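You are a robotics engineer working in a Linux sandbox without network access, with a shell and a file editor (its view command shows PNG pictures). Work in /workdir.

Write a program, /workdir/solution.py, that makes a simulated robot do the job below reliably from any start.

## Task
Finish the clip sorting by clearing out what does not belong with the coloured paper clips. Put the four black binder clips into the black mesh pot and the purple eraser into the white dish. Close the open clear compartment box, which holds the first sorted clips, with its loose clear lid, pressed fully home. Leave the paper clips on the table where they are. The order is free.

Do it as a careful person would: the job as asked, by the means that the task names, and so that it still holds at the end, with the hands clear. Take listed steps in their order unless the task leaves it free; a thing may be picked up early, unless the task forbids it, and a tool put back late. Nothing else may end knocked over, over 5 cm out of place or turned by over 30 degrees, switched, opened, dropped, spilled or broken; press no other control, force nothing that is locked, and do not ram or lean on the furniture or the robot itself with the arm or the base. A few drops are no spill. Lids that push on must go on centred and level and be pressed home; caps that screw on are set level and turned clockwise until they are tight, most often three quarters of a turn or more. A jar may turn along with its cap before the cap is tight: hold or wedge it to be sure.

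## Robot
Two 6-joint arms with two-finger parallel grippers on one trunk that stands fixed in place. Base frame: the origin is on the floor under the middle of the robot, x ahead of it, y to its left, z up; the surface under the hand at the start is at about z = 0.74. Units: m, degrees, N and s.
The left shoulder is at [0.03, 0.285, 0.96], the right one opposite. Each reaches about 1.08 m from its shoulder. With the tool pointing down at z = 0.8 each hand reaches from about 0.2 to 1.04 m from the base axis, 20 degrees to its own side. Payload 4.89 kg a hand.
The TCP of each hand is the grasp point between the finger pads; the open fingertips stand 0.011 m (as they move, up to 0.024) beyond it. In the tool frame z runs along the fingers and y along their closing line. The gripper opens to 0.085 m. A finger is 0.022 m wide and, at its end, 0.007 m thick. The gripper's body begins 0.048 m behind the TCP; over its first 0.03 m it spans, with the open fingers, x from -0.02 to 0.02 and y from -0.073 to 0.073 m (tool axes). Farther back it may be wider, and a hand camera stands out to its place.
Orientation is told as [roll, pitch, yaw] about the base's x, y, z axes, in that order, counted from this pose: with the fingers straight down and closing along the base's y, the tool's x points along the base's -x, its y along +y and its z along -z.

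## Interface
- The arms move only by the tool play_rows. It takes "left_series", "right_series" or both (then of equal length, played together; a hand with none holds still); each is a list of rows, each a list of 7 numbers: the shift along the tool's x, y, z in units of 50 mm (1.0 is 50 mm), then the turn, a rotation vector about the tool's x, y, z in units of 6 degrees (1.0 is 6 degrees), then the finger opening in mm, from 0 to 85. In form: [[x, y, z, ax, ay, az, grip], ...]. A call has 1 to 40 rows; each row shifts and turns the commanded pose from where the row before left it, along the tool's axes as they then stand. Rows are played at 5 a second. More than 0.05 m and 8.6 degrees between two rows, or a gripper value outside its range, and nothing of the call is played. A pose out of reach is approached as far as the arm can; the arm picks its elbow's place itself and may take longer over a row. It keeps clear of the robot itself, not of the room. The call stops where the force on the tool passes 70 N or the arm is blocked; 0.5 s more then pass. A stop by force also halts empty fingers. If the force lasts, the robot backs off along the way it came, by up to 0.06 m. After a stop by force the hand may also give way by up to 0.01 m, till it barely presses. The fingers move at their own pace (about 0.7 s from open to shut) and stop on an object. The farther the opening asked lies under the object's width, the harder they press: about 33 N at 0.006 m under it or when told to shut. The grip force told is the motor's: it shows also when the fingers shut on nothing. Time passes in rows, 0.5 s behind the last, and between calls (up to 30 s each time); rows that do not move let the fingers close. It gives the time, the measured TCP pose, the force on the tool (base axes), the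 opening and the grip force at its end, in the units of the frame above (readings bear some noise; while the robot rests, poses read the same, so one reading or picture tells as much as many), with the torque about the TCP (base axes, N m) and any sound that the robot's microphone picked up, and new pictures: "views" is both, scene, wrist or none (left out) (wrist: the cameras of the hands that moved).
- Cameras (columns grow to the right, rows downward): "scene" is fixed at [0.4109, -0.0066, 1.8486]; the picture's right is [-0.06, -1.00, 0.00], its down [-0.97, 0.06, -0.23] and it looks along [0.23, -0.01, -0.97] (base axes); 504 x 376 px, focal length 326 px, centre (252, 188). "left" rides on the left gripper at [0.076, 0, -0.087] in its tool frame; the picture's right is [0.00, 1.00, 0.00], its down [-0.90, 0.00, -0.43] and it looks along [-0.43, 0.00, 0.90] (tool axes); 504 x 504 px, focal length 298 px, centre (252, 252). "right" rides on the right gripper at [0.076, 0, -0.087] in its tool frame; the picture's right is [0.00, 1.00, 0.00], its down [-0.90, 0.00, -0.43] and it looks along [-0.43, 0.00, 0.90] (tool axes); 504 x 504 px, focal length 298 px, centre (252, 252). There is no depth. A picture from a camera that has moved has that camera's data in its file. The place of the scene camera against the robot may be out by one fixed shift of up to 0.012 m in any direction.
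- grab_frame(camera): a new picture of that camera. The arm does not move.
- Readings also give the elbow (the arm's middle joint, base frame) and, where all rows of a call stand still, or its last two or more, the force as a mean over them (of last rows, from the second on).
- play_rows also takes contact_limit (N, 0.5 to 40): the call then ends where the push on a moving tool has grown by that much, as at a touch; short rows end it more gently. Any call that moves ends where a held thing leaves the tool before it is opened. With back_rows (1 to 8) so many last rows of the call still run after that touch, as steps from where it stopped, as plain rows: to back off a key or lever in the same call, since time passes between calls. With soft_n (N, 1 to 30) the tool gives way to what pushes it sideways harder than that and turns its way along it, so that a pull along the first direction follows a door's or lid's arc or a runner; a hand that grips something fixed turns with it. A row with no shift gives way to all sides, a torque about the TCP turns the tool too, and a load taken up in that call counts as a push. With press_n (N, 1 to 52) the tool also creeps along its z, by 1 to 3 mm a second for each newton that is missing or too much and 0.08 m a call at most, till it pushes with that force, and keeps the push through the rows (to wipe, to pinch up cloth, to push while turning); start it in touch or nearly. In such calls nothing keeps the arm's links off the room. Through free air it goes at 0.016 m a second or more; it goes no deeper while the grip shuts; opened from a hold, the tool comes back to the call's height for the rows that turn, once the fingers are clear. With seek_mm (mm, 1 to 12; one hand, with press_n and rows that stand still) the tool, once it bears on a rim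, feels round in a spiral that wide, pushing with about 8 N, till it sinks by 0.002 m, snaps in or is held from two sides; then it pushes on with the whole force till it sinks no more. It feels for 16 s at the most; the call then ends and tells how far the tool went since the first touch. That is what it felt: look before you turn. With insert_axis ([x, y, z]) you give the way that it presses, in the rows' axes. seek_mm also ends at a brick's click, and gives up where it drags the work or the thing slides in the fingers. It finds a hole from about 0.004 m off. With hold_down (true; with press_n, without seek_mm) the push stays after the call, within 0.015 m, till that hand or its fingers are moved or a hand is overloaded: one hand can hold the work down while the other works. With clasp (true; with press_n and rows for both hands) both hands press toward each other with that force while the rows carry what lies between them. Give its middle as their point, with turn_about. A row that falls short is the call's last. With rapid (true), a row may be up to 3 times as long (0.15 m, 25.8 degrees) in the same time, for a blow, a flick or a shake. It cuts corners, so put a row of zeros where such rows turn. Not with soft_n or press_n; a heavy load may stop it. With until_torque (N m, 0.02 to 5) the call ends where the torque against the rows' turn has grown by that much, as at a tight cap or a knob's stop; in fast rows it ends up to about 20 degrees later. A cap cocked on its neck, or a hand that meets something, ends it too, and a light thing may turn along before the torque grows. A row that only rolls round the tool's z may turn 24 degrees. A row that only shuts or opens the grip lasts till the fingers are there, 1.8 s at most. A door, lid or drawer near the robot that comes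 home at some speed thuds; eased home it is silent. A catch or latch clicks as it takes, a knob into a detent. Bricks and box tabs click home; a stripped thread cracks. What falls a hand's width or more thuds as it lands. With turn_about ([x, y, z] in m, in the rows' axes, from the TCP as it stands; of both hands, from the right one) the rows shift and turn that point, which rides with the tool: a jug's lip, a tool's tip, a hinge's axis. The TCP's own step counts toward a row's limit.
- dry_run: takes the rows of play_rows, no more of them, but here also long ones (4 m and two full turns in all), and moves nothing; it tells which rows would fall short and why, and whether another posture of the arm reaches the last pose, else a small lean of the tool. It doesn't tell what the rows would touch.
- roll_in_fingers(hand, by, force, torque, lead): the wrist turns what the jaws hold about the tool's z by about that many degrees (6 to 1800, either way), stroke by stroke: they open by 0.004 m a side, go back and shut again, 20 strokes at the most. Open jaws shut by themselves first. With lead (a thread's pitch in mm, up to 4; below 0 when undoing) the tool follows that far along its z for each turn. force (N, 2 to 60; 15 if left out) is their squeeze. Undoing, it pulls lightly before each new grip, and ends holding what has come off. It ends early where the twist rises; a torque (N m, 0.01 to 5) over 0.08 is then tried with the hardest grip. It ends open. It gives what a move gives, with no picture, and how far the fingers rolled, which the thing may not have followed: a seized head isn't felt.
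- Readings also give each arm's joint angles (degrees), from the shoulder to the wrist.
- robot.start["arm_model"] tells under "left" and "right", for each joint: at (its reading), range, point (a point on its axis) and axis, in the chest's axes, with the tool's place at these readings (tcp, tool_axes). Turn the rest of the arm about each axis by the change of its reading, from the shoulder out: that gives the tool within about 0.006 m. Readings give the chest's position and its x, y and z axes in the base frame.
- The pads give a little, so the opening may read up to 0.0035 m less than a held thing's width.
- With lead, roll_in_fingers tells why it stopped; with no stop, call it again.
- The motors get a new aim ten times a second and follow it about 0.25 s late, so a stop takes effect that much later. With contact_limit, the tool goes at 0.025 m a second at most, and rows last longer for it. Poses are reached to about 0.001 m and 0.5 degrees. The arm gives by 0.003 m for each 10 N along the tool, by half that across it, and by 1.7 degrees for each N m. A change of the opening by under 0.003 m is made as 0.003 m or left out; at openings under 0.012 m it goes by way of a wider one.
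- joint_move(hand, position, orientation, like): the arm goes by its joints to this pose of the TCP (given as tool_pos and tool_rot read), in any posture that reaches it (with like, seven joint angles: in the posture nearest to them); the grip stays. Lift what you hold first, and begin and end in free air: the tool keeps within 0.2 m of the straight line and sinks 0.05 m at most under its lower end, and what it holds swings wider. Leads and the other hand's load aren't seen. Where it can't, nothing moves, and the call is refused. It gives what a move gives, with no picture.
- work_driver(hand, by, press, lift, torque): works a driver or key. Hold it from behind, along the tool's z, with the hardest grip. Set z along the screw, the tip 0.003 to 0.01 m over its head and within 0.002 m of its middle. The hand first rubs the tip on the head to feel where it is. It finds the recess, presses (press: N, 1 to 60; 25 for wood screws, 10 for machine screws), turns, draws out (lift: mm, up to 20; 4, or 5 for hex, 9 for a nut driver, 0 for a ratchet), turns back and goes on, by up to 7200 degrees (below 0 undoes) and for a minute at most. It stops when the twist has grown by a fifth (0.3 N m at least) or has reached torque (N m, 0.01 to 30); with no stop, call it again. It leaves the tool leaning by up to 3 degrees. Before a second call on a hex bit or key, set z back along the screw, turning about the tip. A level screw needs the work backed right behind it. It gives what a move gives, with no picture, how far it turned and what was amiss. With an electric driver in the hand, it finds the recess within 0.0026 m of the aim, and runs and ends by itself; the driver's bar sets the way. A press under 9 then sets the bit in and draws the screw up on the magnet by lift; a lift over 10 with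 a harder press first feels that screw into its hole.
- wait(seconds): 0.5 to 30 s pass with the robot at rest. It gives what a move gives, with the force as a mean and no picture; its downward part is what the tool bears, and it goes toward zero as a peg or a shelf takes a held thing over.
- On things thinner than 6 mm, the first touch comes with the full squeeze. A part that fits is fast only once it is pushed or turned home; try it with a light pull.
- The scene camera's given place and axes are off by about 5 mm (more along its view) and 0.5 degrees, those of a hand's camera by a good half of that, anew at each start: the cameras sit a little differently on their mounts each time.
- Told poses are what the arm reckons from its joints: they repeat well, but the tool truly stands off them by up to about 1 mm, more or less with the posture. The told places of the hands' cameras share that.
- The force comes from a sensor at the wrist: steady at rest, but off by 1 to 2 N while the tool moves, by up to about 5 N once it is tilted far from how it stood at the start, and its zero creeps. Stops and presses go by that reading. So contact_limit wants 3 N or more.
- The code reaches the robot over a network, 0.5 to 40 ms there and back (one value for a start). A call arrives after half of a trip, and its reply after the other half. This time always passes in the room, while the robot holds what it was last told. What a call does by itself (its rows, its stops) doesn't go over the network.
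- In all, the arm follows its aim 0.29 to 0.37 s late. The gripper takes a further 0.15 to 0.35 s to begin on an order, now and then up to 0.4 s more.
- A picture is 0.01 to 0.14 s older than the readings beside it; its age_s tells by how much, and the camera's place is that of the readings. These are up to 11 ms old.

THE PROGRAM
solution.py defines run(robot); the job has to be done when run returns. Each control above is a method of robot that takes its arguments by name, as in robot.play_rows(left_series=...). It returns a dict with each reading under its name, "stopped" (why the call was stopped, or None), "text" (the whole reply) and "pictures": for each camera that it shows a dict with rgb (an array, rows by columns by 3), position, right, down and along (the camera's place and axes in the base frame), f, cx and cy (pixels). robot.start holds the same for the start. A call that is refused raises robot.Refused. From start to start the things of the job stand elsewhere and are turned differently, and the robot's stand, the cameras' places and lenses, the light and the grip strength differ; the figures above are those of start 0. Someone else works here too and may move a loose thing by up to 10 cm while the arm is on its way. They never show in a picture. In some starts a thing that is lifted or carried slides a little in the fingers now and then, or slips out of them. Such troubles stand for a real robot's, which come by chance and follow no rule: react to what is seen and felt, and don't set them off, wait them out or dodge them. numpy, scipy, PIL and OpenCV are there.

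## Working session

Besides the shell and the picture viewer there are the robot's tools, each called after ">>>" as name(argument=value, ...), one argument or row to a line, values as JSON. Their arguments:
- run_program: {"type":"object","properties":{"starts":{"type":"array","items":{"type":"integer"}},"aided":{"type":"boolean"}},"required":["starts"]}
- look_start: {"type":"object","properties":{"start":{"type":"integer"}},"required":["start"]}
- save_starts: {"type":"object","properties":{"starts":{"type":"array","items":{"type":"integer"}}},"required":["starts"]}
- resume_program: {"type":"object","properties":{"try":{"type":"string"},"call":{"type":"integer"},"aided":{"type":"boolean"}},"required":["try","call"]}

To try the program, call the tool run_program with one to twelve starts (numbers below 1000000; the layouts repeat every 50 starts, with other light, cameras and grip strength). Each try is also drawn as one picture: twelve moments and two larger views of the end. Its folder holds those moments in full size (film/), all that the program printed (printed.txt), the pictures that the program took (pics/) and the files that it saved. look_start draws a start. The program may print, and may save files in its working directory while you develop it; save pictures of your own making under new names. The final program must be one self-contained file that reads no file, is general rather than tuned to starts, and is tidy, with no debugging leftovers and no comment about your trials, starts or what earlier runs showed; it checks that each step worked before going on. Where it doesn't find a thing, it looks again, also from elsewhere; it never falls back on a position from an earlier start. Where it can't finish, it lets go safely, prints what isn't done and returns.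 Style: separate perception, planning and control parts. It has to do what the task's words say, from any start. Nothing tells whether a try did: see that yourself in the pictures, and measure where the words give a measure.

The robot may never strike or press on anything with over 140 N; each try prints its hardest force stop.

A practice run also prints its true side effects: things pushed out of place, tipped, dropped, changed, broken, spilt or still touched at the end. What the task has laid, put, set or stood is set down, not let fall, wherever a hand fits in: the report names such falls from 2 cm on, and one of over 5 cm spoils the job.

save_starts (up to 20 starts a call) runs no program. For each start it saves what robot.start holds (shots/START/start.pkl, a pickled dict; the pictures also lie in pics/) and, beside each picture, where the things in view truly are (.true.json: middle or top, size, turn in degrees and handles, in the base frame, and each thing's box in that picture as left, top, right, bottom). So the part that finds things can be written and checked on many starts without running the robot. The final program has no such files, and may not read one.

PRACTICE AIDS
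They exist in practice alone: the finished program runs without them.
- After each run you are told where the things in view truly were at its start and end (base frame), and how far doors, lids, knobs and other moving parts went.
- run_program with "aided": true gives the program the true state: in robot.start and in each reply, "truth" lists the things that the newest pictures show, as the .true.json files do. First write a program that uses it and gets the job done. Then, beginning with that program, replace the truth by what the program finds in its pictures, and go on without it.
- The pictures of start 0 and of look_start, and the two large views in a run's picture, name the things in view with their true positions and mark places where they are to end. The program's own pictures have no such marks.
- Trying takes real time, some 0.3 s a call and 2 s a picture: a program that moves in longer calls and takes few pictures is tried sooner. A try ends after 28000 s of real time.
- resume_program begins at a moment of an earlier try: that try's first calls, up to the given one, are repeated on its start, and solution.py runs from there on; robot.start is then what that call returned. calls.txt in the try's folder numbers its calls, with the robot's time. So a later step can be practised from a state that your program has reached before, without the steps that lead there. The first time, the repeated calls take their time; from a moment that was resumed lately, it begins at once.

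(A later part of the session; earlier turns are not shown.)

>>> run_program(
  starts=[60,64],
  aided=true,
)

```text
start 60: the program ran to its end; ended at 2112 s after 945 calls; force stops 0; side effects: none; picture: runs/019_start60/film.png
truly, at the start (base frame, m): compartment box middle [0.49, 0.103, 0.75], turned -90.0 degrees; binder clip middle [0.882, -0.069, 0.748], turned 145.0 degrees; pen pot middle [0.541, -0.285, 0.789], turned -130.0 degrees; binder clip middle [0.785, -0.027, 0.748], turned -31.0 degrees; binder clip middle [0.865, 0.248, 0.748], turned -2.0 degrees; binder clip middle [0.699, 0.041, 0.748], turned 34.0 degrees; eraser middle [0.784, 0.269, 0.746], turned 72.0 degrees; weighing dish middle [1.078, -0.227, 0.752], turned 0.0 degrees; paper clip middle [0.503, 0.13, 0.743], turned -90.0 degrees; paper clip middle [0.477, 0.131, 0.743], turned -90.0 degrees; paper clip middle [0.503, 0.069, 0.743], turned -90.0 degrees; paper clip middle [0.477, 0.069, 0.743], turned -90.0 degrees; box lid middle [0.54, -0.06, 0.743], turned -90.0 degrees; power key middle [0.718, -0.245, 0.757], slid to -0.0 (shut 0.0, open 0.002); tare key middle [0.718, -0.325, 0.757], slid to -0.0 (shut 0.0, open 0.002); counting scale middle [0.76, -0.285, 0.751], turned -90.0 degrees
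truly, at the end (base frame, m): compartment box middle [0.472, 0.101, 0.75], turned -84.0 degrees; binder clip middle [0.882, -0.069, 0.748], turned 145.0 degrees; pen pot middle [0.541, -0.285, 0.789], turned -130.0 degrees; binder clip middle [0.785, -0.027, 0.748], turned -31.0 degrees; binder clip middle [0.865, 0.248, 0.748], turned -2.0 degrees; binder clip middle [0.699, 0.041, 0.748], turned 34.0 degrees; eraser middle [0.784, 0.269, 0.746], turned 72.0 degrees; weighing dish middle [1.078, -0.227, 0.752], turned 0.0 degrees
truly, parts that move: power key slides from 0 (shut) to 2 (open) mm: -0 at the start, -0 to -0 on the way, -0 at the end; tare key slides from 0 (shut) to 2 (open) mm: -0 at the start, -0 to -0 on the way, -0 at the end; blue-edged board turns from 4 (shut) to -50 (open) degrees: 0 at the start, 0 to 0 on the way, 0 at the end
Looking again, since dropped.
Looking again, since dropped.
Looking again, since dropped.
Looking again, since dropped.
Looking again, since dropped.
Looking again, since dropped.
Looking again, since dropped.
Looking again, since the fingers missed the lid.
Looking again, since the fingers missed the lid.
Looking again, since the fingers missed the lid.
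Looking again, since the fingers missed the lid.
Looking again, since the fingers missed the lid.
Looking again, since the fingers missed the lid.
Looking again, since the fingers missed the lid.
Looking again, since the fingers missed the lid.
Looking again, since the fingers missed the lid.
Looking again, since the fingers missed the lid.
Looking again, since the fingers missed the lid.
Looking again, since the fingers missed the lid.
Looking again, since the fingers missed the lid.
Not done: the box is not closed; binder clips not known to be in the pot: 4; the eraser is not in the dish.

start 64: the program ran to its end; ended at 2229 s after 957 calls; force stops 0; side effects: none; picture: runs/019_start64/film.png
truly, at the start (base frame, m): compartment box middle [0.44, 0.153, 0.75], turned -90.0 degrees; binder clip middle [0.825, -0.087, 0.748], turned 0.0 degrees; pen pot middle [0.547, -0.17, 0.789], turned 167.0 degrees; binder clip middle [0.699, 0.022, 0.748], turned -81.0 degrees; binder clip middle [0.762, 0.248, 0.748], turned -84.0 degrees; binder clip middle [0.571, 0.076, 0.748], turned -178.0 degrees; eraser middle [0.772, 0.334, 0.746], turned -2.0 degrees; weighing dish middle [0.944, -0.117, 0.752], turned -151.0 degrees; power key middle [0.668, -0.195, 0.757], slid to -0.0 (shut 0.0, open 0.002); tare key middle [0.668, -0.275, 0.757], slid to -0.0 (shut 0.0, open 0.002); counting scale middle [0.71, -0.235, 0.751], turned -90.0 degrees; box lid middle [0.49, -0.01, 0.743], turned -90.0 degrees; paper clip middle [0.453, 0.181, 0.743], turned -90.0 degrees; paper clip middle [0.427, 0.181, 0.743], turned -90.0 degrees
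truly, at the end (base frame, m): compartment box middle [0.424, 0.157, 0.75], turned -89.0 degrees; binder clip middle [0.825, -0.087, 0.748], turned 0.0 degrees; pen pot middle [0.547, -0.17, 0.789], turned 167.0 degrees; binder clip middle [0.699, 0.022, 0.748], turned -81.0 degrees; binder clip middle [0.762, 0.248, 0.748], turned -84.0 degrees; binder clip middle [0.571, 0.076, 0.748], turned -178.0 degrees; eraser middle [0.772, 0.334, 0.746], turned -2.0 degrees; weighing dish middle [0.944, -0.117, 0.752], turned -151.0 degrees
truly, parts that move: power key slides from 0 (shut) to 2 (open) mm: -0 at the start, -0 to -0 on the way, -0 at the end; tare key slides from 0 (shut) to 2 (open) mm: -0 at the start, -0 to -0 on the way, -0 at the end; blue-edged board turns from 4 (shut) to -50 (open) degrees: 0 at the start, 0 to 0 on the way, 0 at the end
Looking again, since dropped.
Looking again, since dropped.
Looking again, since dropped.
Looking again, since dropped.
Looking again, since dropped.
Looking again, since dropped.
Looking again, since dropped.
Looking again, since the fingers missed the lid.
Looking again, since the fingers missed the lid.
Looking again, since the fingers missed the lid.
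Looking again, since the fingers missed the lid.
Looking again, since the fingers missed the lid.
Looking again, since the fingers missed the lid.
Looking again, since the fingers missed the lid.
Looking again, since the fingers missed the lid.
Looking again, since the fingers missed the lid.
Looking again, since the fingers missed the lid.
Looking again, since the fingers missed the lid.
Looking again, since the fingers missed the lid.
Looking again, since the fingers missed the lid.
Not done: the box is not closed; binder clips not known to be in the pot: 4; the eraser is not in the dish.
```

```bash
cd /workdir; for s in 60 64; do echo == $s; awk '/^DROP/{print; d=1} d&&/truth box lid/{print; d=0} /^lid_on_box|^search lid.*[3-9]\.[0-9]s$/{print} /^plan_pick lid/{sub(/.*->/,"   ->");print} /missed/{exit}' runs/019_start$s/log.txt | sed 's/ slide None//; s/lid_on_box lid/  on_box/; s/search lid/  flat/' | cut -c1-120; done
```

```text
== 60
  flat [([0.54, -0.06], 0.93)] 3.8s
   -> side 1.0 w0.059 c0.0/0.0 axis[ 0.  0. -1.] relay None 0.0s
DROP 0.07 0.02
      truth box lid [0.517, 0.002, 0.743] -90.0 0
  flat [([0.52, -0.0], 0.95)] 3.2s
   -> side 1.0 w0.059 c0.0/0.0 axis[ 0.  0. -1.] relay None 0.0s
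DROP 0.04 0.012
      truth box lid [0.508, 0.031, 0.756] -90.0 13
  flat [] 3.2s
  on_box 0.91 [0.507, 0.0298, 0.7527] [90.4, -12.7, 2.7] 2.7s
   -> side 1.0 w0.059 c0.0/6.2 axis[-0.05  0.22 -0.97] relay [0.62 0.02] 0.2s
   -> side 1.0 w0.059 c0.0/3.1 axis[ 0.  0. -1.] relay None 0.1s
DROP 0.0 0.002
      truth box lid [0.49, 0.1, 0.761] 90.0 0
  flat [] 3.7s
  on_box 0.79 [0.4894, 0.0982, 0.7566] [90.6, 1.2, -1.3] 3.2s
   -> side -1.0 w0.059 c0.0/6.2 axis[ 0.02 -0.02 -1.  ] relay [0.6 0.1] 0.2s
   -> side 1.0 w0.059 c0.0/3.1 axis[ 0.  0. -1.] relay None 0.1s
DROP 0.055 0.016
      truth box lid [0.513, 0.021, 0.755] -91.0 12
  flat [] 4.1s
  on_box 0.86 [0.513, 0.0189, 0.752] [89.6, -12.0, 2.6] 3.8s
   -> side 1.0 w0.059 c0.0/6.2 axis[-0.04  0.21 -0.98] relay [0.62 0.02] 0.3s
   -> side 1.0 w0.059 c0.0/3.1 axis[ 0.  0. -1.] relay None 0.1s
DROP 0.085 0.025
      truth box lid [0.521, -0.007, 0.743] -90.0 0
  flat [([0.52, -0.01], 0.92)] 4.0s
   -> side 1.0 w0.059 c0.0/0.0 axis[ 0.  0. -1.] relay None 0.0s
DROP 0.02 0.006
      truth box lid [0.508, 0.048, 0.759] -88.0 17
  flat [] 4.4s
  on_box 0.73 [0.5079, 0.0471, 0.7566] [91.4, -16.9, 2.3] 3.9s
   -> side 1.0 w0.059 c0.0/6.2 axis[-0.05  0.29 -0.96] relay [0.62 0.04] 0.3s
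   -> side 1.0 w0.059 c0.0/3.1 axis[ 0.  0. -1.] relay None 0.1s
DROP 0.02 0.04
      truth box lid [0.542, 0.06, 0.754] 87.0 22
  flat [([0.54, 0.06], 0.61)] 4.1s
  on_box 0.86 [0.5407, 0.0582, 0.7511] [87.7, 0.1, 22.0] 3.9s
   -> side -1.0 w0.059 c0.0/6.2 axis[-0.37  0.01 -0.93] relay [0.64 0.08] 0.3s
== 64
  flat [([0.49, -0.01], 0.94)] 4.0s
   -> side 1.0 w0.059 c0.0/0.0 axis[ 0.  0. -1.] relay None 0.0s
DROP 0.07 0.02
      truth box lid [0.464, 0.061, 0.754] -89.0 13
  flat [] 3.3s
  on_box 0.77 [0.4645, 0.0611, 0.7495] [90.9, -13.7, 0.3] 3.1s
   -> side 1.0 w0.059 c0.0/6.2 axis[-0.01  0.24 -0.97] relay [0.56 0.  ] 0.2s
   -> side 1.0 w0.059 c0.0/3.1 axis[ 0.  0. -1.] relay None 0.1s
DROP 0.04 0.012
      truth box lid [0.461, 0.086, 0.757] 83.0 14
  flat [] 3.2s
  on_box 0.89 [0.4601, 0.087, 0.7529] [83.8, -11.4, 4.8] 3.0s
   -> side -1.0 w0.059 c0.0/6.2 axis[-0.06  0.2  -0.98] relay [0.54 0.  ] 0.2s
   -> side 1.0 w0.059 c0.0/3.1 axis[ 0.  0. -1.] relay None 0.1s
DROP 0.0 0.002
      truth box lid [0.442, 0.15, 0.763] 90.0 3
  flat [] 4.2s
  on_box 0.74 [0.4417, 0.1505, 0.7574] [89.9, -0.2, 0.4] 3.2s
   -> side 1.0 w0.059 c0.0/6.2 axis[-0.01  0.   -1.  ] relay [0.54 0.18] 0.2s
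   -> side 1.0 w0.059 c0.0/3.1 axis[ 0.  0. -1.] relay None 0.1s
DROP 0.055 0.016
      truth box lid [0.47, 0.077, 0.755] 90.0 13
  flat [] 4.1s
  on_box 0.82 [0.4693, 0.0777, 0.7518] [-90.8, 11.6, -4.1] 4.0s
   -> side 1.0 w0.059 c0.0/6.2 axis[-0.07  0.2  -0.98] relay [ 0.46 -0.04] 0.4s
   -> side 1.0 w0.059 c0.0/3.1 axis[ 0.  0. -1.] relay None 0.2s
DROP 0.085 0.025
      truth box lid [0.474, 0.046, 0.743] -91.0 0
  flat [([0.47, 0.05], 0.94)] 4.5s
   -> side 1.0 w0.059 c0.0/0.0 axis[ 0.  0. -1.] relay None 0.0s
DROP 0.02 0.006
      truth box lid [0.465, 0.105, 0.76] -93.0 9
  flat [] 4.3s
  on_box 0.87 [0.4651, 0.1048, 0.7565] [87.3, -4.3, 4.0] 3.6s
   -> side 1.0 w0.059 c0.0/6.1 axis[-0.07  0.08 -0.99] relay [0.44 0.  ] 0.3s
   -> side 1.0 w0.059 c0.0/3.0 axis[ 0.  0. -1.] relay None 0.1s
DROP 0.02 0.04
      truth box lid [0.488, 0.11, 0.754] -101.0 21
  flat [] 4.2s
  on_box 0.86 [0.4868, 0.1107, 0.7501] [-101.1, -0.7, -21.6] 3.8s
   -> side 1.0 w0.059 c0.0/6.1 axis[-0.36  0.06 -0.93] relay [0.54 0.  ] 0.3s
```

```bash
cd /workdir; ls; ls src dev runs; wc -l src/*; cat dev/build.sh
```

```text
dev
pics
runs
shots
solution.py
src
start0
view
dev:
build.sh
common.py
job_survey.py
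lib.py
lib0.py
lidlog.sh
looks.py
med.py
mont.py
screens.py
simplan.py
summ.py
t1.py
t10.py
t11.py
t12.py
t13.py
t14.py
t15.py
t16.py
t17.py
t18.py
t19.py
t2.py
t20.py
t21.py
t22.py
t23.py
t24.py
t25.py
t26.py
t27.py
t28.py
t29.py
t3.py
t4.py
t5.py
t6.py
t7.py
t8.py
t9.py
tab.py
trace.py
wall.py
x_drop.py
x_lid.py
x_resume.py
x_servo.py

runs:
002_start1
004_start0
005_start0
006_start0
007_start0
008_start0
008_start12
008_start3
008_start6
008_start7
008_start9
009_start0
009_start12
009_start18
009_start20
009_start26
009_start3
009_start6
009_start9
010_start0
010_start3
011_start51
011_start52
011_start54
011_start55
011_start56
011_start57
011_start58
011_start59
012_start55
013_start55
013_start57
014_start55
014_start56
015_start58
016_start58
017_start58
018_start60
018_start61
018_start62
018_start63
018_start64
018_start65
018_start66
018_start67
018_start68
018_start69
019_start60
019_start64

src:
a_head.py
b_models.py
c1_view.py
c2_fit.py
c3_table.py
d_plan.py
e_control.py
f_job.py
   19 src/a_head.py
  234 src/b_models.py
  189 src/c1_view.py
  235 src/c2_fit.py
   59 src/c3_table.py
  425 src/d_plan.py
  116 src/e_control.py
  341 src/f_job.py
 1618 total
#!/bin/bash
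cd /workdir; cat src/[a-f]*.py $1 > solution.py; python3 -c "import solution" && wc -l solution.py
```

```bash
cd /workdir; cat src/a_head.py src/b_models.py src/c1_view.py
```

```text
"""Clip sorting: lid onto the box, binder clips into the pot, eraser into the dish.

The parts are: models (shapes of the things and of the hand), perception (pictures
to poses), planning (poses to grasps and paths), control (paths to robot calls) and
the job, which ties them together and checks every step.
Lengths are in metres and angles in radians, in the robot's base frame.
"""
import re
from contextlib import suppress
from copy import copy
from dataclasses import dataclass, field
from functools import cached_property, reduce
from itertools import combinations, product

import cv2
import numpy as np
from scipy import ndimage, optimize
from scipy.spatial.transform import Rotation

# ======================================================================== models

TABLE = 0.74
UP = np.array([0.0, 0.0, 1.0])
FULL_OPENING = 0.085
CAMERA_IN_TOOL = np.array([0.076, 0.0, -0.087])


def unit(v):
    return v / np.linalg.norm(v, axis=-1, keepdims=True)


def turn(rotvec):
    return Rotation.from_rotvec(rotvec).as_matrix()


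def yawed(angle):
    return turn(np.multiply.outer(angle, UP))


def angle_between(a, b):
    return Rotation.from_matrix(a.T @ b).magnitude()


def box_distance(aside, above):
    """Signed distance to an upright solid, from how far a point is beside it and above it."""
    return np.hypot(aside.clip(0), above.clip(0)) + np.maximum(aside, above).clip(None, 0)


@dataclass
class Pose:
    """A place and the axes there, as the columns of rot."""
    pos: np.ndarray
    rot: np.ndarray

    def apply(self, points):
        return np.asarray(points) @ self.rot.T + self.pos

    def __matmul__(self, other):
        return Pose(self.apply(other.pos), self.rot @ other.rot)

    def inverse(self):
        return Pose(-self.rot.T @ self.pos, self.rot.T)

    def shifted(self, shift):
        return Pose(self.pos + shift, self.rot)

    def raised(self, height):
        return self.shifted(height * UP)


STILL = Pose(np.zeros(3), np.eye(3))


def cuboid(xs, ys, zs):
    return np.array(list(product(xs, ys, zs)))


def circle(radius, z, count=48, closed=False):
    a = np.arange(count + closed) * 2 * np.pi / count
    return np.column_stack([radius * np.cos(a), radius * np.sin(a), np.full(len(a), z)])


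def rectangle(length, width, z):
    return cuboid([-length / 2, length / 2], [-width / 2, width / 2], [z])[[0, 1, 3, 2, 0]]


def strokes(*polylines):
    """Start and end points of all the straight pieces of some lines."""
    return np.vstack([np.repeat(np.array(line, float), 2, axis=0)[1:-1] for line in polylines])


@dataclass
class Cue:
    """A part of a thing that shows in pictures: a convex solid by its corners, or thin lines as strokes."""
    evidence: str               # the View's map in which it stands out
    points: np.ndarray
    solid: bool = True
    weight: float = 1.0
    coarseness: float = 1.0     # widens the strip that is compared across its edges
    sleeve: bool = False        # a solid of which only the faces around the x axis show

    def shown_to(self, eye):
        if not self.sleeve:
            return self.points
        facing = (np.sign(self.points) * (eye - self.points))[:, 1:].max(1)
        return self.points[facing >= min(0, np.median(facing))]


@dataclass
class Grip:
    """Where a thing can be pinched, in its own frame."""
    point: tuple
    axis: tuple
    width: float
    cost: float = 0.0


@dataclass(eq=False)
class Shape:
    """A kind of thing, in its own frame."""
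    name: str
    points: np.ndarray          # corners that span it
    cues: list
    posts: list                 # (point, radius) of upright cylinders that cover it
    yaws: np.ndarray            # the turns on the table that are worth telling apart
    least_score: float = 0.6    # how well the cues must fit for the thing to count as seen
    rests: list = field(default_factory=lambda: [np.eye(3)])   # the ways it can lie, likeliest first
    grips: list = field(default_factory=list)
    uniform: bool = False       # its first cue fills its outline evenly

    def lying(self, xy, yaw, rest=0):
        rot = yawed(yaw) @ self.rests[rest]
        return Pose(np.array([*xy, TABLE - (self.points @ rot[2]).min()]), rot)

    def settled(self, pose):
        """The way of lying on the table that is nearest to a pose."""
        rest = np.argmax([abs(pose.rot[2] @ rest[2]) for rest in self.rests])
        ahead = pose.rot @ self.rests[rest][0]
        return self.lying(pose.pos[:2], np.arctan2(ahead[1], ahead[0]), rest)


POT_RADIUS, POT_INNER_RADIUS, POT_HEIGHT = 0.040, 0.037, 0.098
DISH_RADIUS, DISH_HEIGHT = 0.039, 0.025
DISH_PROFILE = ([0.021, DISH_RADIUS], [0.003, DISH_HEIGHT])     # radii and heights of its inner face
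BOX_LENGTH, BOX_WIDTH, BOX_HEIGHT = 0.093, 0.055, 0.021
LID_LENGTH, LID_WIDTH, LID_HEIGHT = 0.097, 0.059, 0.006
LID_DEPTH = 0.0048              # of the hollow under its top
LID_HOME = 0.017                # height of the underside of a lid that is pressed home
CLIP_COUNT = 4

CLIP_BODY = np.vstack([cuboid([-0.009], [-0.016, 0.016], [-0.008, 0.008]),
                       cuboid([0.011], [-0.016, 0.016], [-0.003, 0.003])])
CLIP_HANDLES = strokes([(0.018, -0.0055, 0), (0.038, -0.006, 0), (0.041, -0.003, 0),
                        (0.041, 0.003, 0), (0.038, 0.006, 0), (0.018, 0.0055, 0)])
CLIP = Shape(
    "binder clip", np.vstack([CLIP_BODY, cuboid([0.042], [-0.006, 0.006], [-0.001, 0.001])]),
    cues=[Cue("colourless", CLIP_BODY), Cue("black", CLIP_BODY, weight=0.5),
          Cue("wiry", CLIP_HANDLES, solid=False, weight=0.7)],
    posts=[((0, -0.006, 0), 0.013), ((0, 0.006, 0), 0.013), ((0.033, 0, 0), 0.009)],
    yaws=np.radians(np.arange(0, 360, 15)),
    rests=[turn([0, 0.14, 0]), turn([0, -np.pi / 2, 0]), turn([np.pi / 2, 0, 0])],
    grips=[Grip((0.002, 0, 0), (0, 1, 0), 0.032), Grip((-0.004, 0, 0), (0, 0, 1), 0.016)],
    uniform=True)
ERASER = Shape(
    "eraser", cuboid([-0.031, 0.031], [-0.011, 0.011], [-0.006, 0.006]),
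    cues=[Cue("purple", cuboid([-0.029, 0.006], [-0.0105, 0.0105], [-0.006, 0.006]), sleeve=True),
          Cue("purple_or_white", cuboid([-0.029, 0.031], [-0.0105, 0.0105], [-0.006, 0.006]))],
    posts=[((x, 0, 0), 0.014) for x in (-0.02, 0, 0.02)],
    yaws=CLIP.yaws,
    rests=[np.eye(3), turn([np.pi / 2, 0, 0])],
    grips=[Grip((0, 0, 0), (0, 1, 0), 0.022), Grip((0, 0, 0), (0, 0, 1), 0.012),
           Grip((-0.01, 0, 0), (0, 1, 0), 0.022, cost=0.4), Grip((0.01, 0, 0), (0, 1, 0), 0.022, cost=0.4),
           Grip((0, 0, 0), (1, 0, 0), 0.062, cost=1.0)])
POT = Shape(
    "pot", np.vstack([circle(POT_RADIUS, 0, 12), circle(POT_RADIUS, POT_HEIGHT, 12)]),
    cues=[Cue("colourless", strokes(circle(0.039, POT_HEIGHT - 0.002, closed=True)), solid=False, coarseness=2.0),
          Cue("black", circle(0.041, 0.005), weight=0.5)],
    posts=[((0, 0, 0), POT_RADIUS)], yaws=np.zeros(1), least_score=0.5)
DISH = Shape(
    "dish", np.vstack([circle(0.022, 0, 12), circle(DISH_RADIUS, DISH_HEIGHT, 12)]),
    cues=[Cue("white", np.vstack([circle(0.021, 0), circle(0.04, DISH_HEIGHT - 0.0015)]))],
    posts=[((0, 0, 0), DISH_RADIUS)], yaws=np.zeros(1))
BOX = Shape(
    "box", np.vstack([rectangle(BOX_LENGTH, BOX_WIDTH, z)[:4] for z in (0, BOX_HEIGHT)]),
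    cues=[Cue("light_lines", strokes(rectangle(0.0915, 0.0538, 0.02)), solid=False),
          Cue("light_lines", np.vstack([cuboid([-0.044, 0.044], [0], [0.02]),
                                        cuboid([-0.0153, 0.0153], [-0.025, 0.025], [0.02])]), solid=False),
          Cue("light_lines", strokes(rectangle(0.09, 0.052, 0.001)), solid=False, weight=0.5)],
    posts=[((x, y, 0), 0.018) for x in (-0.032, 0, 0.032) for y in (-0.013, 0.013)],
    yaws=np.radians(np.arange(0, 180, 4)))
LID = Shape(
    "lid", np.vstack([rectangle(LID_LENGTH, LID_WIDTH, z)[:4] for z in (0, LID_HEIGHT)]),
    cues=[Cue("light_lines", strokes(rectangle(0.0948, 0.0572, z)), solid=False) for z in (0.005, 0.001)],
    posts=BOX.posts, yaws=BOX.yaws)


@dataclass(eq=False)
class Thing:
    shape: Shape
    pose: Pose
    score: float = 0.0

    @property
    def xy(self):
        return self.pose.pos[:2]

    @property
    def points(self):
        return self.pose.apply(self.shape.points)

    def distance(self, other):
        return np.linalg.norm(self.xy - other.xy)

    def posts(self):
        """Rows of x, y, radius and top."""
        top = self.points[:, 2].max()
        return [[*self.pose.apply(point)[:2], radius, top] for point, radius in self.shape.posts]


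def tip_reach(opening):
    """How far the fingertips stand beyond the TCP: they swing on links as they close."""
    return np.sqrt(0.0575 ** 2 - (opening / 2 - 0.0056) ** 2) - 0.033


def hand_blocks(opening):
    """Corners of convex blocks that make up what the hand's camera sees of the hand."""
    half, tip = opening / 2, tip_reach(opening)
    pad = cuboid([-0.0115, 0.0115], [half, half + 0.0095], [tip - 0.04, tip + 0.0005])
    links = np.vstack([cuboid([-0.015, 0.015], [half + 0.005, half + 0.012], [tip - 0.036]),
                       cuboid([-0.015, 0.015], [half + 0.028], [tip - 0.045]),
                       cuboid([-0.02, 0.02], [0.006, 0.064 + half / 4], [-0.066])])
    palm = cuboid([0, 0.025], [-0.045, 0.045], [-0.075, -0.054])
    return [pad, pad * [1, -1, 1], links, links * [1, -1, 1], palm]


def finger_balls(opening):
    """Rows of x, y, z and radius that cover the fingers' ends, in the tool frame."""
    half, tip = opening / 2, tip_reach(opening)
    pads = [(x, half + 0.004, tip - back, 0.004) for x in (-0.007, 0.007) for back in (0.004, 0.018, 0.032)]
    one = np.array(pads + [(0, half + 0.007, tip - back, 0.007) for back in (0.012, 0.026)])
    return np.vstack([one, one * [1, -1, 1, 1]])


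def hand_balls(opening):
    """Rows of x, y, z and radius that cover the rest of the hand and its camera."""
    half, tip = opening / 2, tip_reach(opening)
    knuckle, crank = np.array([half + 0.016, tip - 0.052]), np.array([0.05 + half / 5, -0.07])
    one = np.array([(0, *point, 0.015) for point in np.linspace(knuckle, crank, 3)])
    middle = [(0, 0, -0.07, 0.028), (0, 0, -0.1, 0.04), (0, 0, -0.14, 0.04), (0, 0, -0.19, 0.045),
              (0.078, 0, -0.102, 0.03), (0.055, 0, -0.13, 0.03)]
    return np.vstack([one, one * [1, -1, 1, 1], middle])


# ==================================================================== perception

CELL = 0.002                                # size of a pixel in maps of the table
MAP_CORNER, MAP_SIZE = np.array([0.1, -0.8]), (600, 800)
MAP_POINTS = np.dstack([*(MAP_CORNER[:, None, None] + CELL * np.indices(MAP_SIZE)), np.full(MAP_SIZE, TABLE)])


def blur(image, sigma):
    return cv2.GaussianBlur(np.float32(image), (0, 0), sigma)


def sample(image, uv):
    """Values of an image between its pixels; zero outside it."""
    rows = np.float32(uv).reshape(-1, uv.shape[-2], 2)
    return cv2.remap(image, rows, None, cv2.INTER_LINEAR).reshape(uv.shape[:-1])


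def ramp(values, start, end):
    return np.clip((values - start) / (end - start), 0, 1)


def disc(radius):
    return cv2.getStructuringElement(cv2.MORPH_ELLIPSE, (2 * round(radius) + 1,) * 2)


@dataclass
class Camera:
    """A pinhole camera; its axes are the picture's right, its down and the line of sight."""
    pose: Pose
    focal: float
    centre: np.ndarray

    def project(self, points):
        local = (points - self.pose.pos) @ self.pose.rot
        return self.centre + self.focal * local[..., :2] / np.maximum(local[..., 2:], 1e-3)

    def on_plane(self, uv, height):
        ray = ((uv - self.centre) / self.focal) @ self.pose.rot[:, :2].T + self.pose.rot[:, 2]
        return self.pose.pos + ray * (height - self.pose.pos[2]) / np.minimum(ray[..., 2:], -0.05)

    def scale(self, point):
        """Pixels to the metre at a point."""
        return self.focal / max((point - self.pose.pos) @ self.pose.rot[:, 2], 0.03)

    def remounted(self, error):
        """The camera as it truly sits, given the shift and turn of its mount."""
        return Camera(self.pose @ Pose(error[:3], turn(error[3:])), self.focal, self.centre)


class View:
    """A picture from a hand's camera."""

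    def __init__(self, picture, tool, opening):
        axes = np.column_stack([picture["right"], picture["down"], picture["along"]])
        self.told = Camera(Pose(np.array(picture["position"]), Rotation.from_matrix(axes).as_matrix()),
                           picture["f"], np.array([picture["cx"], picture["cy"]]) - 0.5)
        self.camera, self.tool, self.opening = self.told, tool, opening
        self.rgb = np.asarray(picture["rgb"], np.uint8)

    def corrected(self, mount_error):
        self.camera = self.told.remounted(mount_error)
        self.__dict__.pop("clear", None)
        return self

    def silhouette(self, points):
        mask = np.zeros(self.rgb.shape[:2], np.uint8)
        return cv2.fillConvexPoly(mask, cv2.convexHull(np.int32(self.camera.project(points).round())), 1) > 0

    @cached_property
    def clear(self):
        """1 where the hand itself is not in the way."""
        hand = np.any([self.silhouette(self.tool.apply(block)) for block in hand_blocks(self.opening)], axis=0)
        return np.float32(~ndimage.binary_dilation(hand, iterations=2))

    def without(self, *things):
        """The same view, with what some things cover of it left out."""
        mask = np.zeros(self.rgb.shape[:2], np.uint8)
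        for thing in things:
            for cue in thing.shape.cues:
                uv = np.int32(self.camera.project(thing.pose.apply(cue.points)).round())
                if cue.solid:
                    cv2.fillConvexPoly(mask, cv2.convexHull(uv), 1)
                else:
                    cv2.polylines(mask, list(uv.reshape(-1, 2, 2)), False, 1)
        view = copy(self)
        view.clear = self.clear * (1 - cv2.dilate(mask, disc(3)))
        return view

    def from_above(self, image, points=MAP_POINTS):
        """An image laid out on a grid of points."""
        return sample(image, self.camera.project(points))

    @cached_property
    def pixels_per_mm(self):
        return self.camera.scale(self.camera.on_plane(self.camera.centre, TABLE)) / 1000

    @cached_property
    def low(self):
        return blur(self.rgb, 0.6).min(2)

    @cached_property
    def high(self):
        return blur(self.rgb, 0.6).max(2)

    def _relative(self, tone):
        """A tone over its usual level on the table nearby."""
        step = max(round(6 * self.pixels_per_mm), 3)
        coarse, clear = tone[step // 2::step, step // 2::step], self.clear[step // 2::step, step // 2::step] > 0
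        coarse = np.where(clear, coarse, np.percentile(coarse[clear], 60))
        return tone / (5 + cv2.resize(np.float32(cv2.medianBlur(np.uint8(coarse), 31)), tone.shape[::-1]))

    def _ridges(self, image, operation):
        return cv2.morphologyEx(image, operation, disc(max(2.5 * self.pixels_per_mm, 2)))

    @cached_property
    def brightness(self):
        return self.high / np.median(self.high[self.clear > 0])

    @cached_property
    def colourless(self):
        return ramp(self._relative(self.high - self.low), 0.75, 0.25)

    @cached_property
    def black(self):
        return self.colourless * ramp(self.brightness, 1.0, 0.6)

    @cached_property
    def white(self):
        return ramp(self.low / (self.high + 5), 0.58, 0.76) * ramp(self.brightness, 0.55, 0.9)

    @cached_property
    def purple(self):
        red, green, blue = np.moveaxis(blur(self.rgb, 0.8), 2, 0)
        return ramp((red - green) / (blue + 20), -0.04, 0.04) * ramp((blue - green) / (blue + 20), 0.05, 0.3)

    @cached_property
    def purple_or_white(self):
        return np.maximum(self.purple, self.white)

    @cached_property
    def light_lines(self):
        return np.tanh(self._ridges(self.low, cv2.MORPH_TOPHAT) / 35)

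    @cached_property
    def wiry(self):
        return np.maximum(self.light_lines, np.tanh(5 * self._ridges(self.brightness, cv2.MORPH_BLACKHAT)))

    def grain(self, sigma):
        """The table's texture at one scale, seen from above, and where it is in sight."""
        seen = self.from_above(cv2.erode(self.clear, disc(6), borderValue=0))
        shade = seen * self.from_above(np.log(np.float32(self.rgb[..., :2]).mean(2) + 10))
        fine, coarse = (blur(shade, s) / (blur(seen, s) + 1e-4) for s in (sigma, 3 * sigma))
        return np.tanh((fine - coarse) / 0.02) * seen, seen


def likeness(first, second, sigma):
    """Local correlation of two views' grain."""
    (a, a_seen), (b, b_seen) = first, second
    both = a_seen * b_seen
    power = np.sqrt(blur(a * a * both, sigma) * blur(b * b * both, sigma)) + 0.01
    return both * (blur(both, sigma) > 0.6) * blur(a * b * both, sigma) / power


def mount_error(views):
    """How a camera sits off its told place: the error that makes its views of the table agree."""
    spread = np.array([0.003] * 3 + [0.005] * 3)
    error = np.zeros(6)
    for sigma in (3.5, 2.0, 1.2, 0.9):
        grains = [view.corrected(error).grain(sigma) for view in views]
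        pairs = []
        for (a, first), (b, second) in combinations(zip(views, grains), 2):
            weight = likeness(first, second, 4 + 3 * sigma)[::4, ::4] - 0.2
            if (weight > 0).any():
                pairs.append((a, b, first[0], second[0], MAP_POINTS[::4, ::4][weight > 0], weight[weight > 0]))

        def read(view, grain, points, trial):
            uv = view.told.remounted(trial).project(points)
            return sample(grain, ((view.camera.on_plane(uv, TABLE)[:, :2] - MAP_CORNER) / CELL)[:, ::-1])

        def misfit(trial):
            return np.concatenate([weight * (read(a, first, points, trial) - read(b, second, points, trial))
                                   for a, b, first, second, points, weight in pairs] + [trial / spread])

        def slopes(trial):
            return np.column_stack([(misfit(trial + d) - misfit(trial - d)) / (2 * d.sum())
                                    for d in np.diag(spread / 5)])

        error = optimize.least_squares(misfit, error, slopes, x_scale=spread, max_nfev=6).x
    return error
```

```bash
cd /workdir; cat src/c2_fit.py src/c3_table.py
```

```text
EDGE_PROFILE = np.array([(-0.004, 0.25), (-0.002, 0.35), (-0.0007, 0.4), (0.0007, -0.4), (0.002, -0.35), (0.004, -0.25)])
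LINE_PROFILE = np.array([(-0.0025, -0.4), (-0.0005, 0.25), (0, 0.5), (0.0005, 0.25), (0.0025, -0.4)])


def probes(cue, pose, camera, count=64):
    """Pixels across the cue's edges or lines, and the weights that make a contrast of what they show."""
    uv = camera.project(pose.apply(cue.shown_to((camera.pose.pos - pose.pos) @ pose.rot)))
    if cue.solid:
        starts = uv[cv2.convexHull(np.float32(uv), returnPoints=False)[:, 0]]
        steps = np.roll(starts, -1, axis=0) - starts
    else:
        starts, steps = uv[::2], uv[1::2] - uv[::2]
    lengths = np.hypot(*steps.T) + 1e-9
    ends = lengths.cumsum()
    travelled = (np.arange(count) + 0.5) * ends[-1] / count
    piece = np.searchsorted(ends, travelled)
    along = steps[piece] / lengths[piece, None]
    spots = starts[piece] + along * (travelled - ends[piece] + lengths[piece])[:, None]
    offsets, weights = (EDGE_PROFILE if cue.solid else LINE_PROFILE).T
    offsets = offsets * cue.coarseness * max(camera.scale(pose.apply(cue.points[0])), 1000)
    return spots + offsets[:, None, None] * along[:, ::-1] * [1, -1], weights


def agreement(shape, pose, views, shifts=np.zeros((1, 3)), enough=0.3):
    """How much of the shape's cues shows with enough contrast, for each of some small shifts of the pose."""
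    contrast = seen = np.zeros(len(shifts))
    for view, cue in product(views, shape.cues):
        uv, weights = probes(cue, pose, view.camera)
        middle = pose.apply(cue.points).mean(0)
        uv = uv + (view.camera.project(middle + shifts) - view.camera.project(middle))[:, None, None]
        clear = sample(view.clear, uv).min(1)
        shown = np.tanh(weights @ sample(getattr(view, cue.evidence), uv) / enough)
        contrast = contrast + cue.weight * (clear * shown).mean(1)
        seen = seen + cue.weight * clear.mean(1)
    return contrast / np.maximum(seen, 0.6 * sum(cue.weight for cue in shape.cues))


def refine(shape, pose, views, freedoms, stiffness=0.0, evaluations=150):
    """The best pose nearby. Each freedom is a typical shift and turn about the thing's origin."""
    def moved(amounts):
        step = amounts @ freedoms
        return Pose(pose.pos + step[:3], turn(step[3:]) @ pose.rot)

    def misfit(amounts):
        return stiffness * amounts @ amounts - agreement(shape, moved(amounts), views, enough=1.0)[0]

    simplex = np.vstack([np.zeros(len(freedoms)), np.eye(len(freedoms))])
    result = optimize.minimize(misfit, simplex[0], method="Nelder-Mead",
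                               options=dict(initial_simplex=simplex, maxfev=evaluations, xatol=0.03, fatol=1e-3))
    return Thing(shape, moved(result.x), agreement(shape, moved(result.x), views)[0])


def sliding(shape, step):
    """The freedoms of a thing that lies on the table."""
    freedoms = np.diag([step, step, 0, 0, 0, step / np.linalg.norm(shape.points[:, :2], axis=1).max()])
    return freedoms[[0, 1, 5] if len(shape.yaws) > 1 else [0, 1]]


def vetted(thing, views):
    """Caps the score of an evenly filled shape by how much its inside stands out from its surroundings."""
    if thing.shape.uniform and views:
        cue, inside, around = thing.shape.cues[0], [], []
        for view in views:
            outline, scale = np.uint8(view.silhouette(thing.pose.apply(cue.points))), view.camera.scale(thing.pose.pos)
            ring = cv2.dilate(outline, disc(0.009 * scale)) - cv2.dilate(outline, disc(0.003 * scale))
            inside += list(getattr(view, cue.evidence)[view.clear * cv2.erode(outline, disc(0.0015 * scale)) > 0])
            around += list(getattr(view, cue.evidence)[view.clear * ring > 0])
        thing.score = min(thing.score, np.mean(inside or 0) - np.mean(around or 0) + 0.05)
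    return thing


def showing(views, shape, pose, count=3):
    """The views that show most of a thing at a pose, and largest."""
    shares = np.array([sample(view.clear, view.camera.project(pose.apply(shape.points))).mean() for view in views])
    worth = shares ** 3 * [view.camera.scale(pose.pos) for view in views]
    return [views[i] for i in np.argsort(-worth)[:count] if shares[i] > 0.2 and worth[i] > 0.3 * worth.max()]


def corroborated(thing, views):
    """Scores a fit by the three views that show it best, each of which may be out by a little."""
    if len(views) > 1 and thing.score > 0.35:
        shifts = cuboid(*[np.linspace(-0.002, 0.002, 9)] * 2, [0])
        scores = [vetted(Thing(thing.shape, thing.pose, agreement(thing.shape, thing.pose, [view], shifts).max()), [view])
                  .score for view in showing(views, thing.shape, thing.pose, 6)]
        thing.score = np.mean(sorted(scores + [0.4] * 3)[-3:])
    return thing


def stencil(cue, pose):
    """What a cue looks like from straight above, as a filter for maps of the table."""
    overhead = Camera(Pose(100 * UP, np.array([[0.0, 1, 0], [1, 0, 0], [0, 0, -1]])), 100 / CELL, np.full(2, 40.0))
    uv, weights = probes(cue, pose, overhead, 256)
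    uv = (uv + uv.mean(0)) / 2
    kernel = np.zeros((81, 81), np.float32)
    np.add.at(kernel, tuple(np.int32(uv.round()).T[::-1]), cue.weight * weights / 256)
    return blur(kernel, 0.7)


def likely_spots(shape, views, window, count):
    """The places in a window of the table where the shape's plan fits best, each with its turns, best first."""
    points, maps = MAP_POINTS[window], []
    for cue in shape.cues:
        heights = shape.lying((0, 0), 0).apply(cue.points)[:, 2]
        level = points + UP * (0.3 * heights.min() + 0.7 * heights.max() - TABLE)
        seen = sum(view.from_above(view.clear, level) for view in views)
        maps.append(sum(view.from_above(view.clear * getattr(view, cue.evidence), level) for view in views)
                    / np.maximum(seen, 1))
    fits = np.array([sum(cv2.filter2D(image, -1, stencil(cue, shape.lying((0, 0), yaw)), borderType=cv2.BORDER_CONSTANT)
                         for cue, image in zip(shape.cues, maps)) for yaw in shape.yaws])
    best = fits.max(0)
    peaks = np.argwhere((best == cv2.dilate(best, disc(8))) & (best > 0.02))
    peaks = peaks[np.argsort(-best[tuple(peaks.T)])[:count]]
    return [(points[i, j, :2], shape.yaws[np.argsort(-fits[:, i, j])]) for i, j in peaks]


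def best_at(shape, xy, yaws, views, rest=0):
    """The best fit of a shape about a spot."""
    views = showing(views, shape, shape.lying(xy, yaws[0]))
    shifts = cuboid(*[np.linspace(-0.009, 0.009, 13)] * 2, [0])
    rough = []
    for yaw in yaws:
        pose = shape.lying(xy, yaw, rest)
        scores = agreement(shape, pose, views, shifts)
        rough.append(Thing(shape, pose.shifted(shifts[scores.argmax()]), scores.max()))
    rough.sort(key=lambda thing: -thing.score)
    if rough[0].score < 0.5 * shape.least_score:
        return rough[0]
    return max((vetted(refine(shape, thing.pose, views, sliding(shape, 0.001)), views) for thing in rough[:2]),
               key=lambda thing: thing.score)


def best_rest(shape, xy, yaws, views):
    """The best fit about a spot; the rarer ways of lying are tried where the usual one fits only in part."""
    best = best_at(shape, xy, yaws, views)
    if 0.6 * shape.least_score < best.score < 0.85:
        others = [best_at(shape, best.xy, yaws, views, rest) for rest in range(1, len(shape.rests))]
        best = max([best, *others], key=lambda thing: thing.score + 0.05 * (thing is best))
    return best


def search(shape, views, count, near=None, reach=0.14):
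    """Things of a shape in the views, best first: anywhere, or about a place."""
    window = np.s_[:, :]
    if near is not None:
        first, last = np.int32((near - MAP_CORNER + [[-reach - 0.05], [reach + 0.05]]) / CELL).clip(0)
        window = np.s_[first[0]:last[0], first[1]:last[1]]
    found = [corroborated(best_rest(shape, xy, yaws if shape.grips else yaws[:6], views), views)
             for xy, yaws in likely_spots(shape, views, window, count)]
    distinct = []
    for thing in sorted(found, key=lambda thing: -thing.score):
        if thing.score > shape.least_score and all(thing.distance(other) > 0.02 for other in distinct):
            distinct.append(thing)
    return distinct


def propped_lids():
    """Places and axes, in the box's frame, of a lid that lies on its rim or slopes from there to the table."""
    x, y, yaw = cuboid(np.arange(-0.099, 0.1, 0.003), np.arange(-0.081, 0.082, 0.003), LID.yaws).T
    beyond = np.column_stack([abs(x) - BOX_LENGTH / 2, abs(y) - BOX_WIDTH / 2])
    out, downhill = beyond.max(1).clip(0), np.eye(3)[beyond.argmax(1)] * np.sign(np.column_stack([x, y, 0 * x]))
    reach = abs(np.einsum("ni,nij->nj", downhill, yawed(yaw))) @ [LID_LENGTH / 2, LID_WIDTH / 2, 0]
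    slope = (out > 0) * np.arctan2(BOX_HEIGHT - 0.002, out + reach)
    pos = np.column_stack([x, y, BOX_HEIGHT - 0.002 - out * np.tan(slope)])
    rot = turn(slope[:, None] * np.cross(UP, downhill)) @ yawed(yaw)
    return pos[out <= reach], rot[out <= reach]


def lid_on_box(box, views):
    """The best fit of a lid that has fallen onto the box."""
    near = showing(views, BOX, box.pose, 6)
    pos, rot = propped_lids()
    corners = rectangle(0.095, 0.057, LID_HEIGHT / 2)
    outline = np.linspace(corners[:-1], corners[1:], 8, endpoint=False).reshape(-1, 3)
    points = np.float32(box.pose.apply(outline @ rot.transpose(0, 2, 1) + pos[:, None]))
    rough = np.zeros(len(pos))
    for view in near:
        lines = np.tanh(3 * blur(view.clear * view.light_lines, 0.001 * view.camera.scale(box.pose.pos)))
        rough += np.concatenate([view.from_above(lines, part).mean(1) for part in np.array_split(points, 10)])
    freedoms, fits = np.diag([0.0015] * 3 + [0.05, 0.03, 0.03]), []
    for _ in range(8):
        best = rough.argmax()
        fits.append(refine(LID, box.pose @ Pose(pos[best], rot[best]), near, freedoms, 0.005, 400))
        rough[np.linalg.norm(points - points[best], axis=2).max(1) < 0.008] = 0
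    return corroborated(max(fits, key=lambda fit: fit.score), views)


def find_again(thing, views, others):
    """A known thing where it was, or else where it has been moved to; None if the views do not show it."""
    shape = thing.shape
    views = [view.without(*others) for view in views]
    there = showing(views, shape, thing.pose)
    stayed = max((vetted(refine(shape, thing.pose.shifted(shift), there, sliding(shape, 0.001)), there)
                  for shift in best_shifts(thing, there, np.eye(3)[:2])), key=lambda fit: fit.score)
    if stayed.score > 0.8:
        return stayed
    moved = [fit for fit in search(shape, views, 4, near=thing.xy) if fit.score > stayed.score + 0.08]
    if moved:
        return moved[0]
    return stayed if stayed.score > shape.least_score - 0.08 else None


def best_shifts(thing, views, axes, reach=0.008):
    """No shift, and the one along the given axes that makes a thing fit best."""
    steps = np.linspace(-reach, reach, 17)
    shifts = np.array(list(product(steps, repeat=len(axes)))) @ axes
    return [np.zeros(3), shifts[agreement(thing.shape, thing.pose, views, shifts).argmax()]]


def eraser_lies_in(dish, views):
    """Whether the eraser's sleeve shows in the dish, with nothing of it to speak of beyond the rim."""
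    offsets = cuboid(*[np.arange(-0.06, 0.06, 0.001)] * 2, [0])
    points = dish.pose.pos + 0.029 * UP + offsets
    inside = np.linalg.norm(offsets, axis=1) < DISH_RADIUS
    for view in showing(views, DISH, dish.pose):
        purple = view.from_above(view.clear * view.purple, points) > 0.5
        if purple[inside].sum() > max(200, 3 * purple[~inside].sum()):
            return True
    return False


def find_in_hand(load, view):
    """How a held thing sits in the fingers now: it can slide along the pads and turn between them."""
    x, y, z = view.tool.rot.T
    held = Thing(load.shape, view.tool @ load.pose)
    none = np.zeros(3)
    freedoms = np.array([[*(0.002 * x), *none], [*(0.001 * y), *none], [*(0.0007 * z), *none],
                         [*none, *(0.02 * y)], [*none, *(0.01 * z)]])
    fits = [refine(held.shape, held.pose.shifted(shift), [view], freedoms, stiffness=0.002, evaluations=250)
            for shift in best_shifts(held, [view], x[None], reach=0.012)]
    best = max(fits, key=lambda fit: fit.score)
    return Thing(load.shape, view.tool.inverse() @ best.pose, best.score)




ROOM_CELL = 5 * CELL
TALLEST = 0.44                              # nothing on the table is taken to be taller
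GRAIN_BLEED = 0.035                         # how far matching grain seems to go on past the foot of a tall thing


@dataclass
class TableMap:
    """What a survey tells of the table, on a grid of ROOM_CELL."""
    room: np.ndarray            # signed distance to where tall things may stand
    bare: np.ndarray            # distance to the nearest thing on the table, or to its edge

    @staticmethod
    def cells(points):
        """Grid coordinates of points, one array for each axis."""
        return np.moveaxis((points[..., :2] - MAP_CORNER) / ROOM_CELL, -1, 0)

    def bare_around(self, points):
        return ndimage.map_coordinates(self.bare, self.cells(points), order=1)

    def room_around(self, points):
        aside = ndimage.map_coordinates(self.room, self.cells(points), order=1, mode="nearest")
        return box_distance(aside, points[..., 2] - TABLE - TALLEST)


def map_table(surveys):
    """Maps the table from each camera's views.

    Where two views agree on the grain, they see the table's top, and both lines of sight to it are free.
    So is the robot's own place in front of the table. Small gaps in between are taken for low things.
    """
    points = MAP_POINTS[::5, ::5]
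    tops = np.full(points.shape[:2], np.inf)
    top_seen, plain, sightings = np.zeros((3, *tops.shape))
    shares = np.linspace(0, 1, 80)[:, None, None]
    for views in surveys:
        grains = [view.grain(1.0) for view in views]
        agreed = np.zeros((len(views), *tops.shape), bool)
        for i, j in combinations(range(len(views)), 2):
            if np.linalg.norm(views[i].camera.pose.pos - views[j].camera.pose.pos) > 0.1:
                agreed[[i, j]] |= ndimage.binary_opening(likeness(grains[i], grains[j], 7)[::5, ::5] > 0.5, iterations=2)
        for view, (_, seen), sure in zip(views, grains, agreed):
            rays = (points[sure] * (1 - shares) + view.camera.pose.pos * shares).reshape(-1, 3)
            np.minimum.at(tops, tuple(np.int32(TableMap.cells(rays).round())), rays[:, 2] - TABLE)
            marks = np.maximum.reduce([view.colourless, view.white, view.purple, view.light_lines])
            plain += (seen * (cv2.dilate(view.from_above(marks), disc(2)) < 0.6))[::5, ::5]
            sightings += seen[::5, ::5]
            top_seen += sure
    top_seen = ndimage.binary_fill_holes(ndimage.binary_closing(top_seen > 0, iterations=2))
    bare = ndimage.distance_transform_edt(top_seen & (plain > 0.5 * sightings)) * ROOM_CELL
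    front = np.median(top_seen.argmax(0)[top_seen.any(0)]) if top_seen.any() else 0
    tops[:int(front) + 6] = 0
    unknown = tops > 0.25
    tall = ndimage.binary_propagation(ndimage.binary_opening(unknown, disc(6)), mask=unknown)
    room = ndimage.distance_transform_edt(~tall) - ndimage.distance_transform_edt(tall)
    return TableMap(room * ROOM_CELL - GRAIN_BLEED, bare)
```

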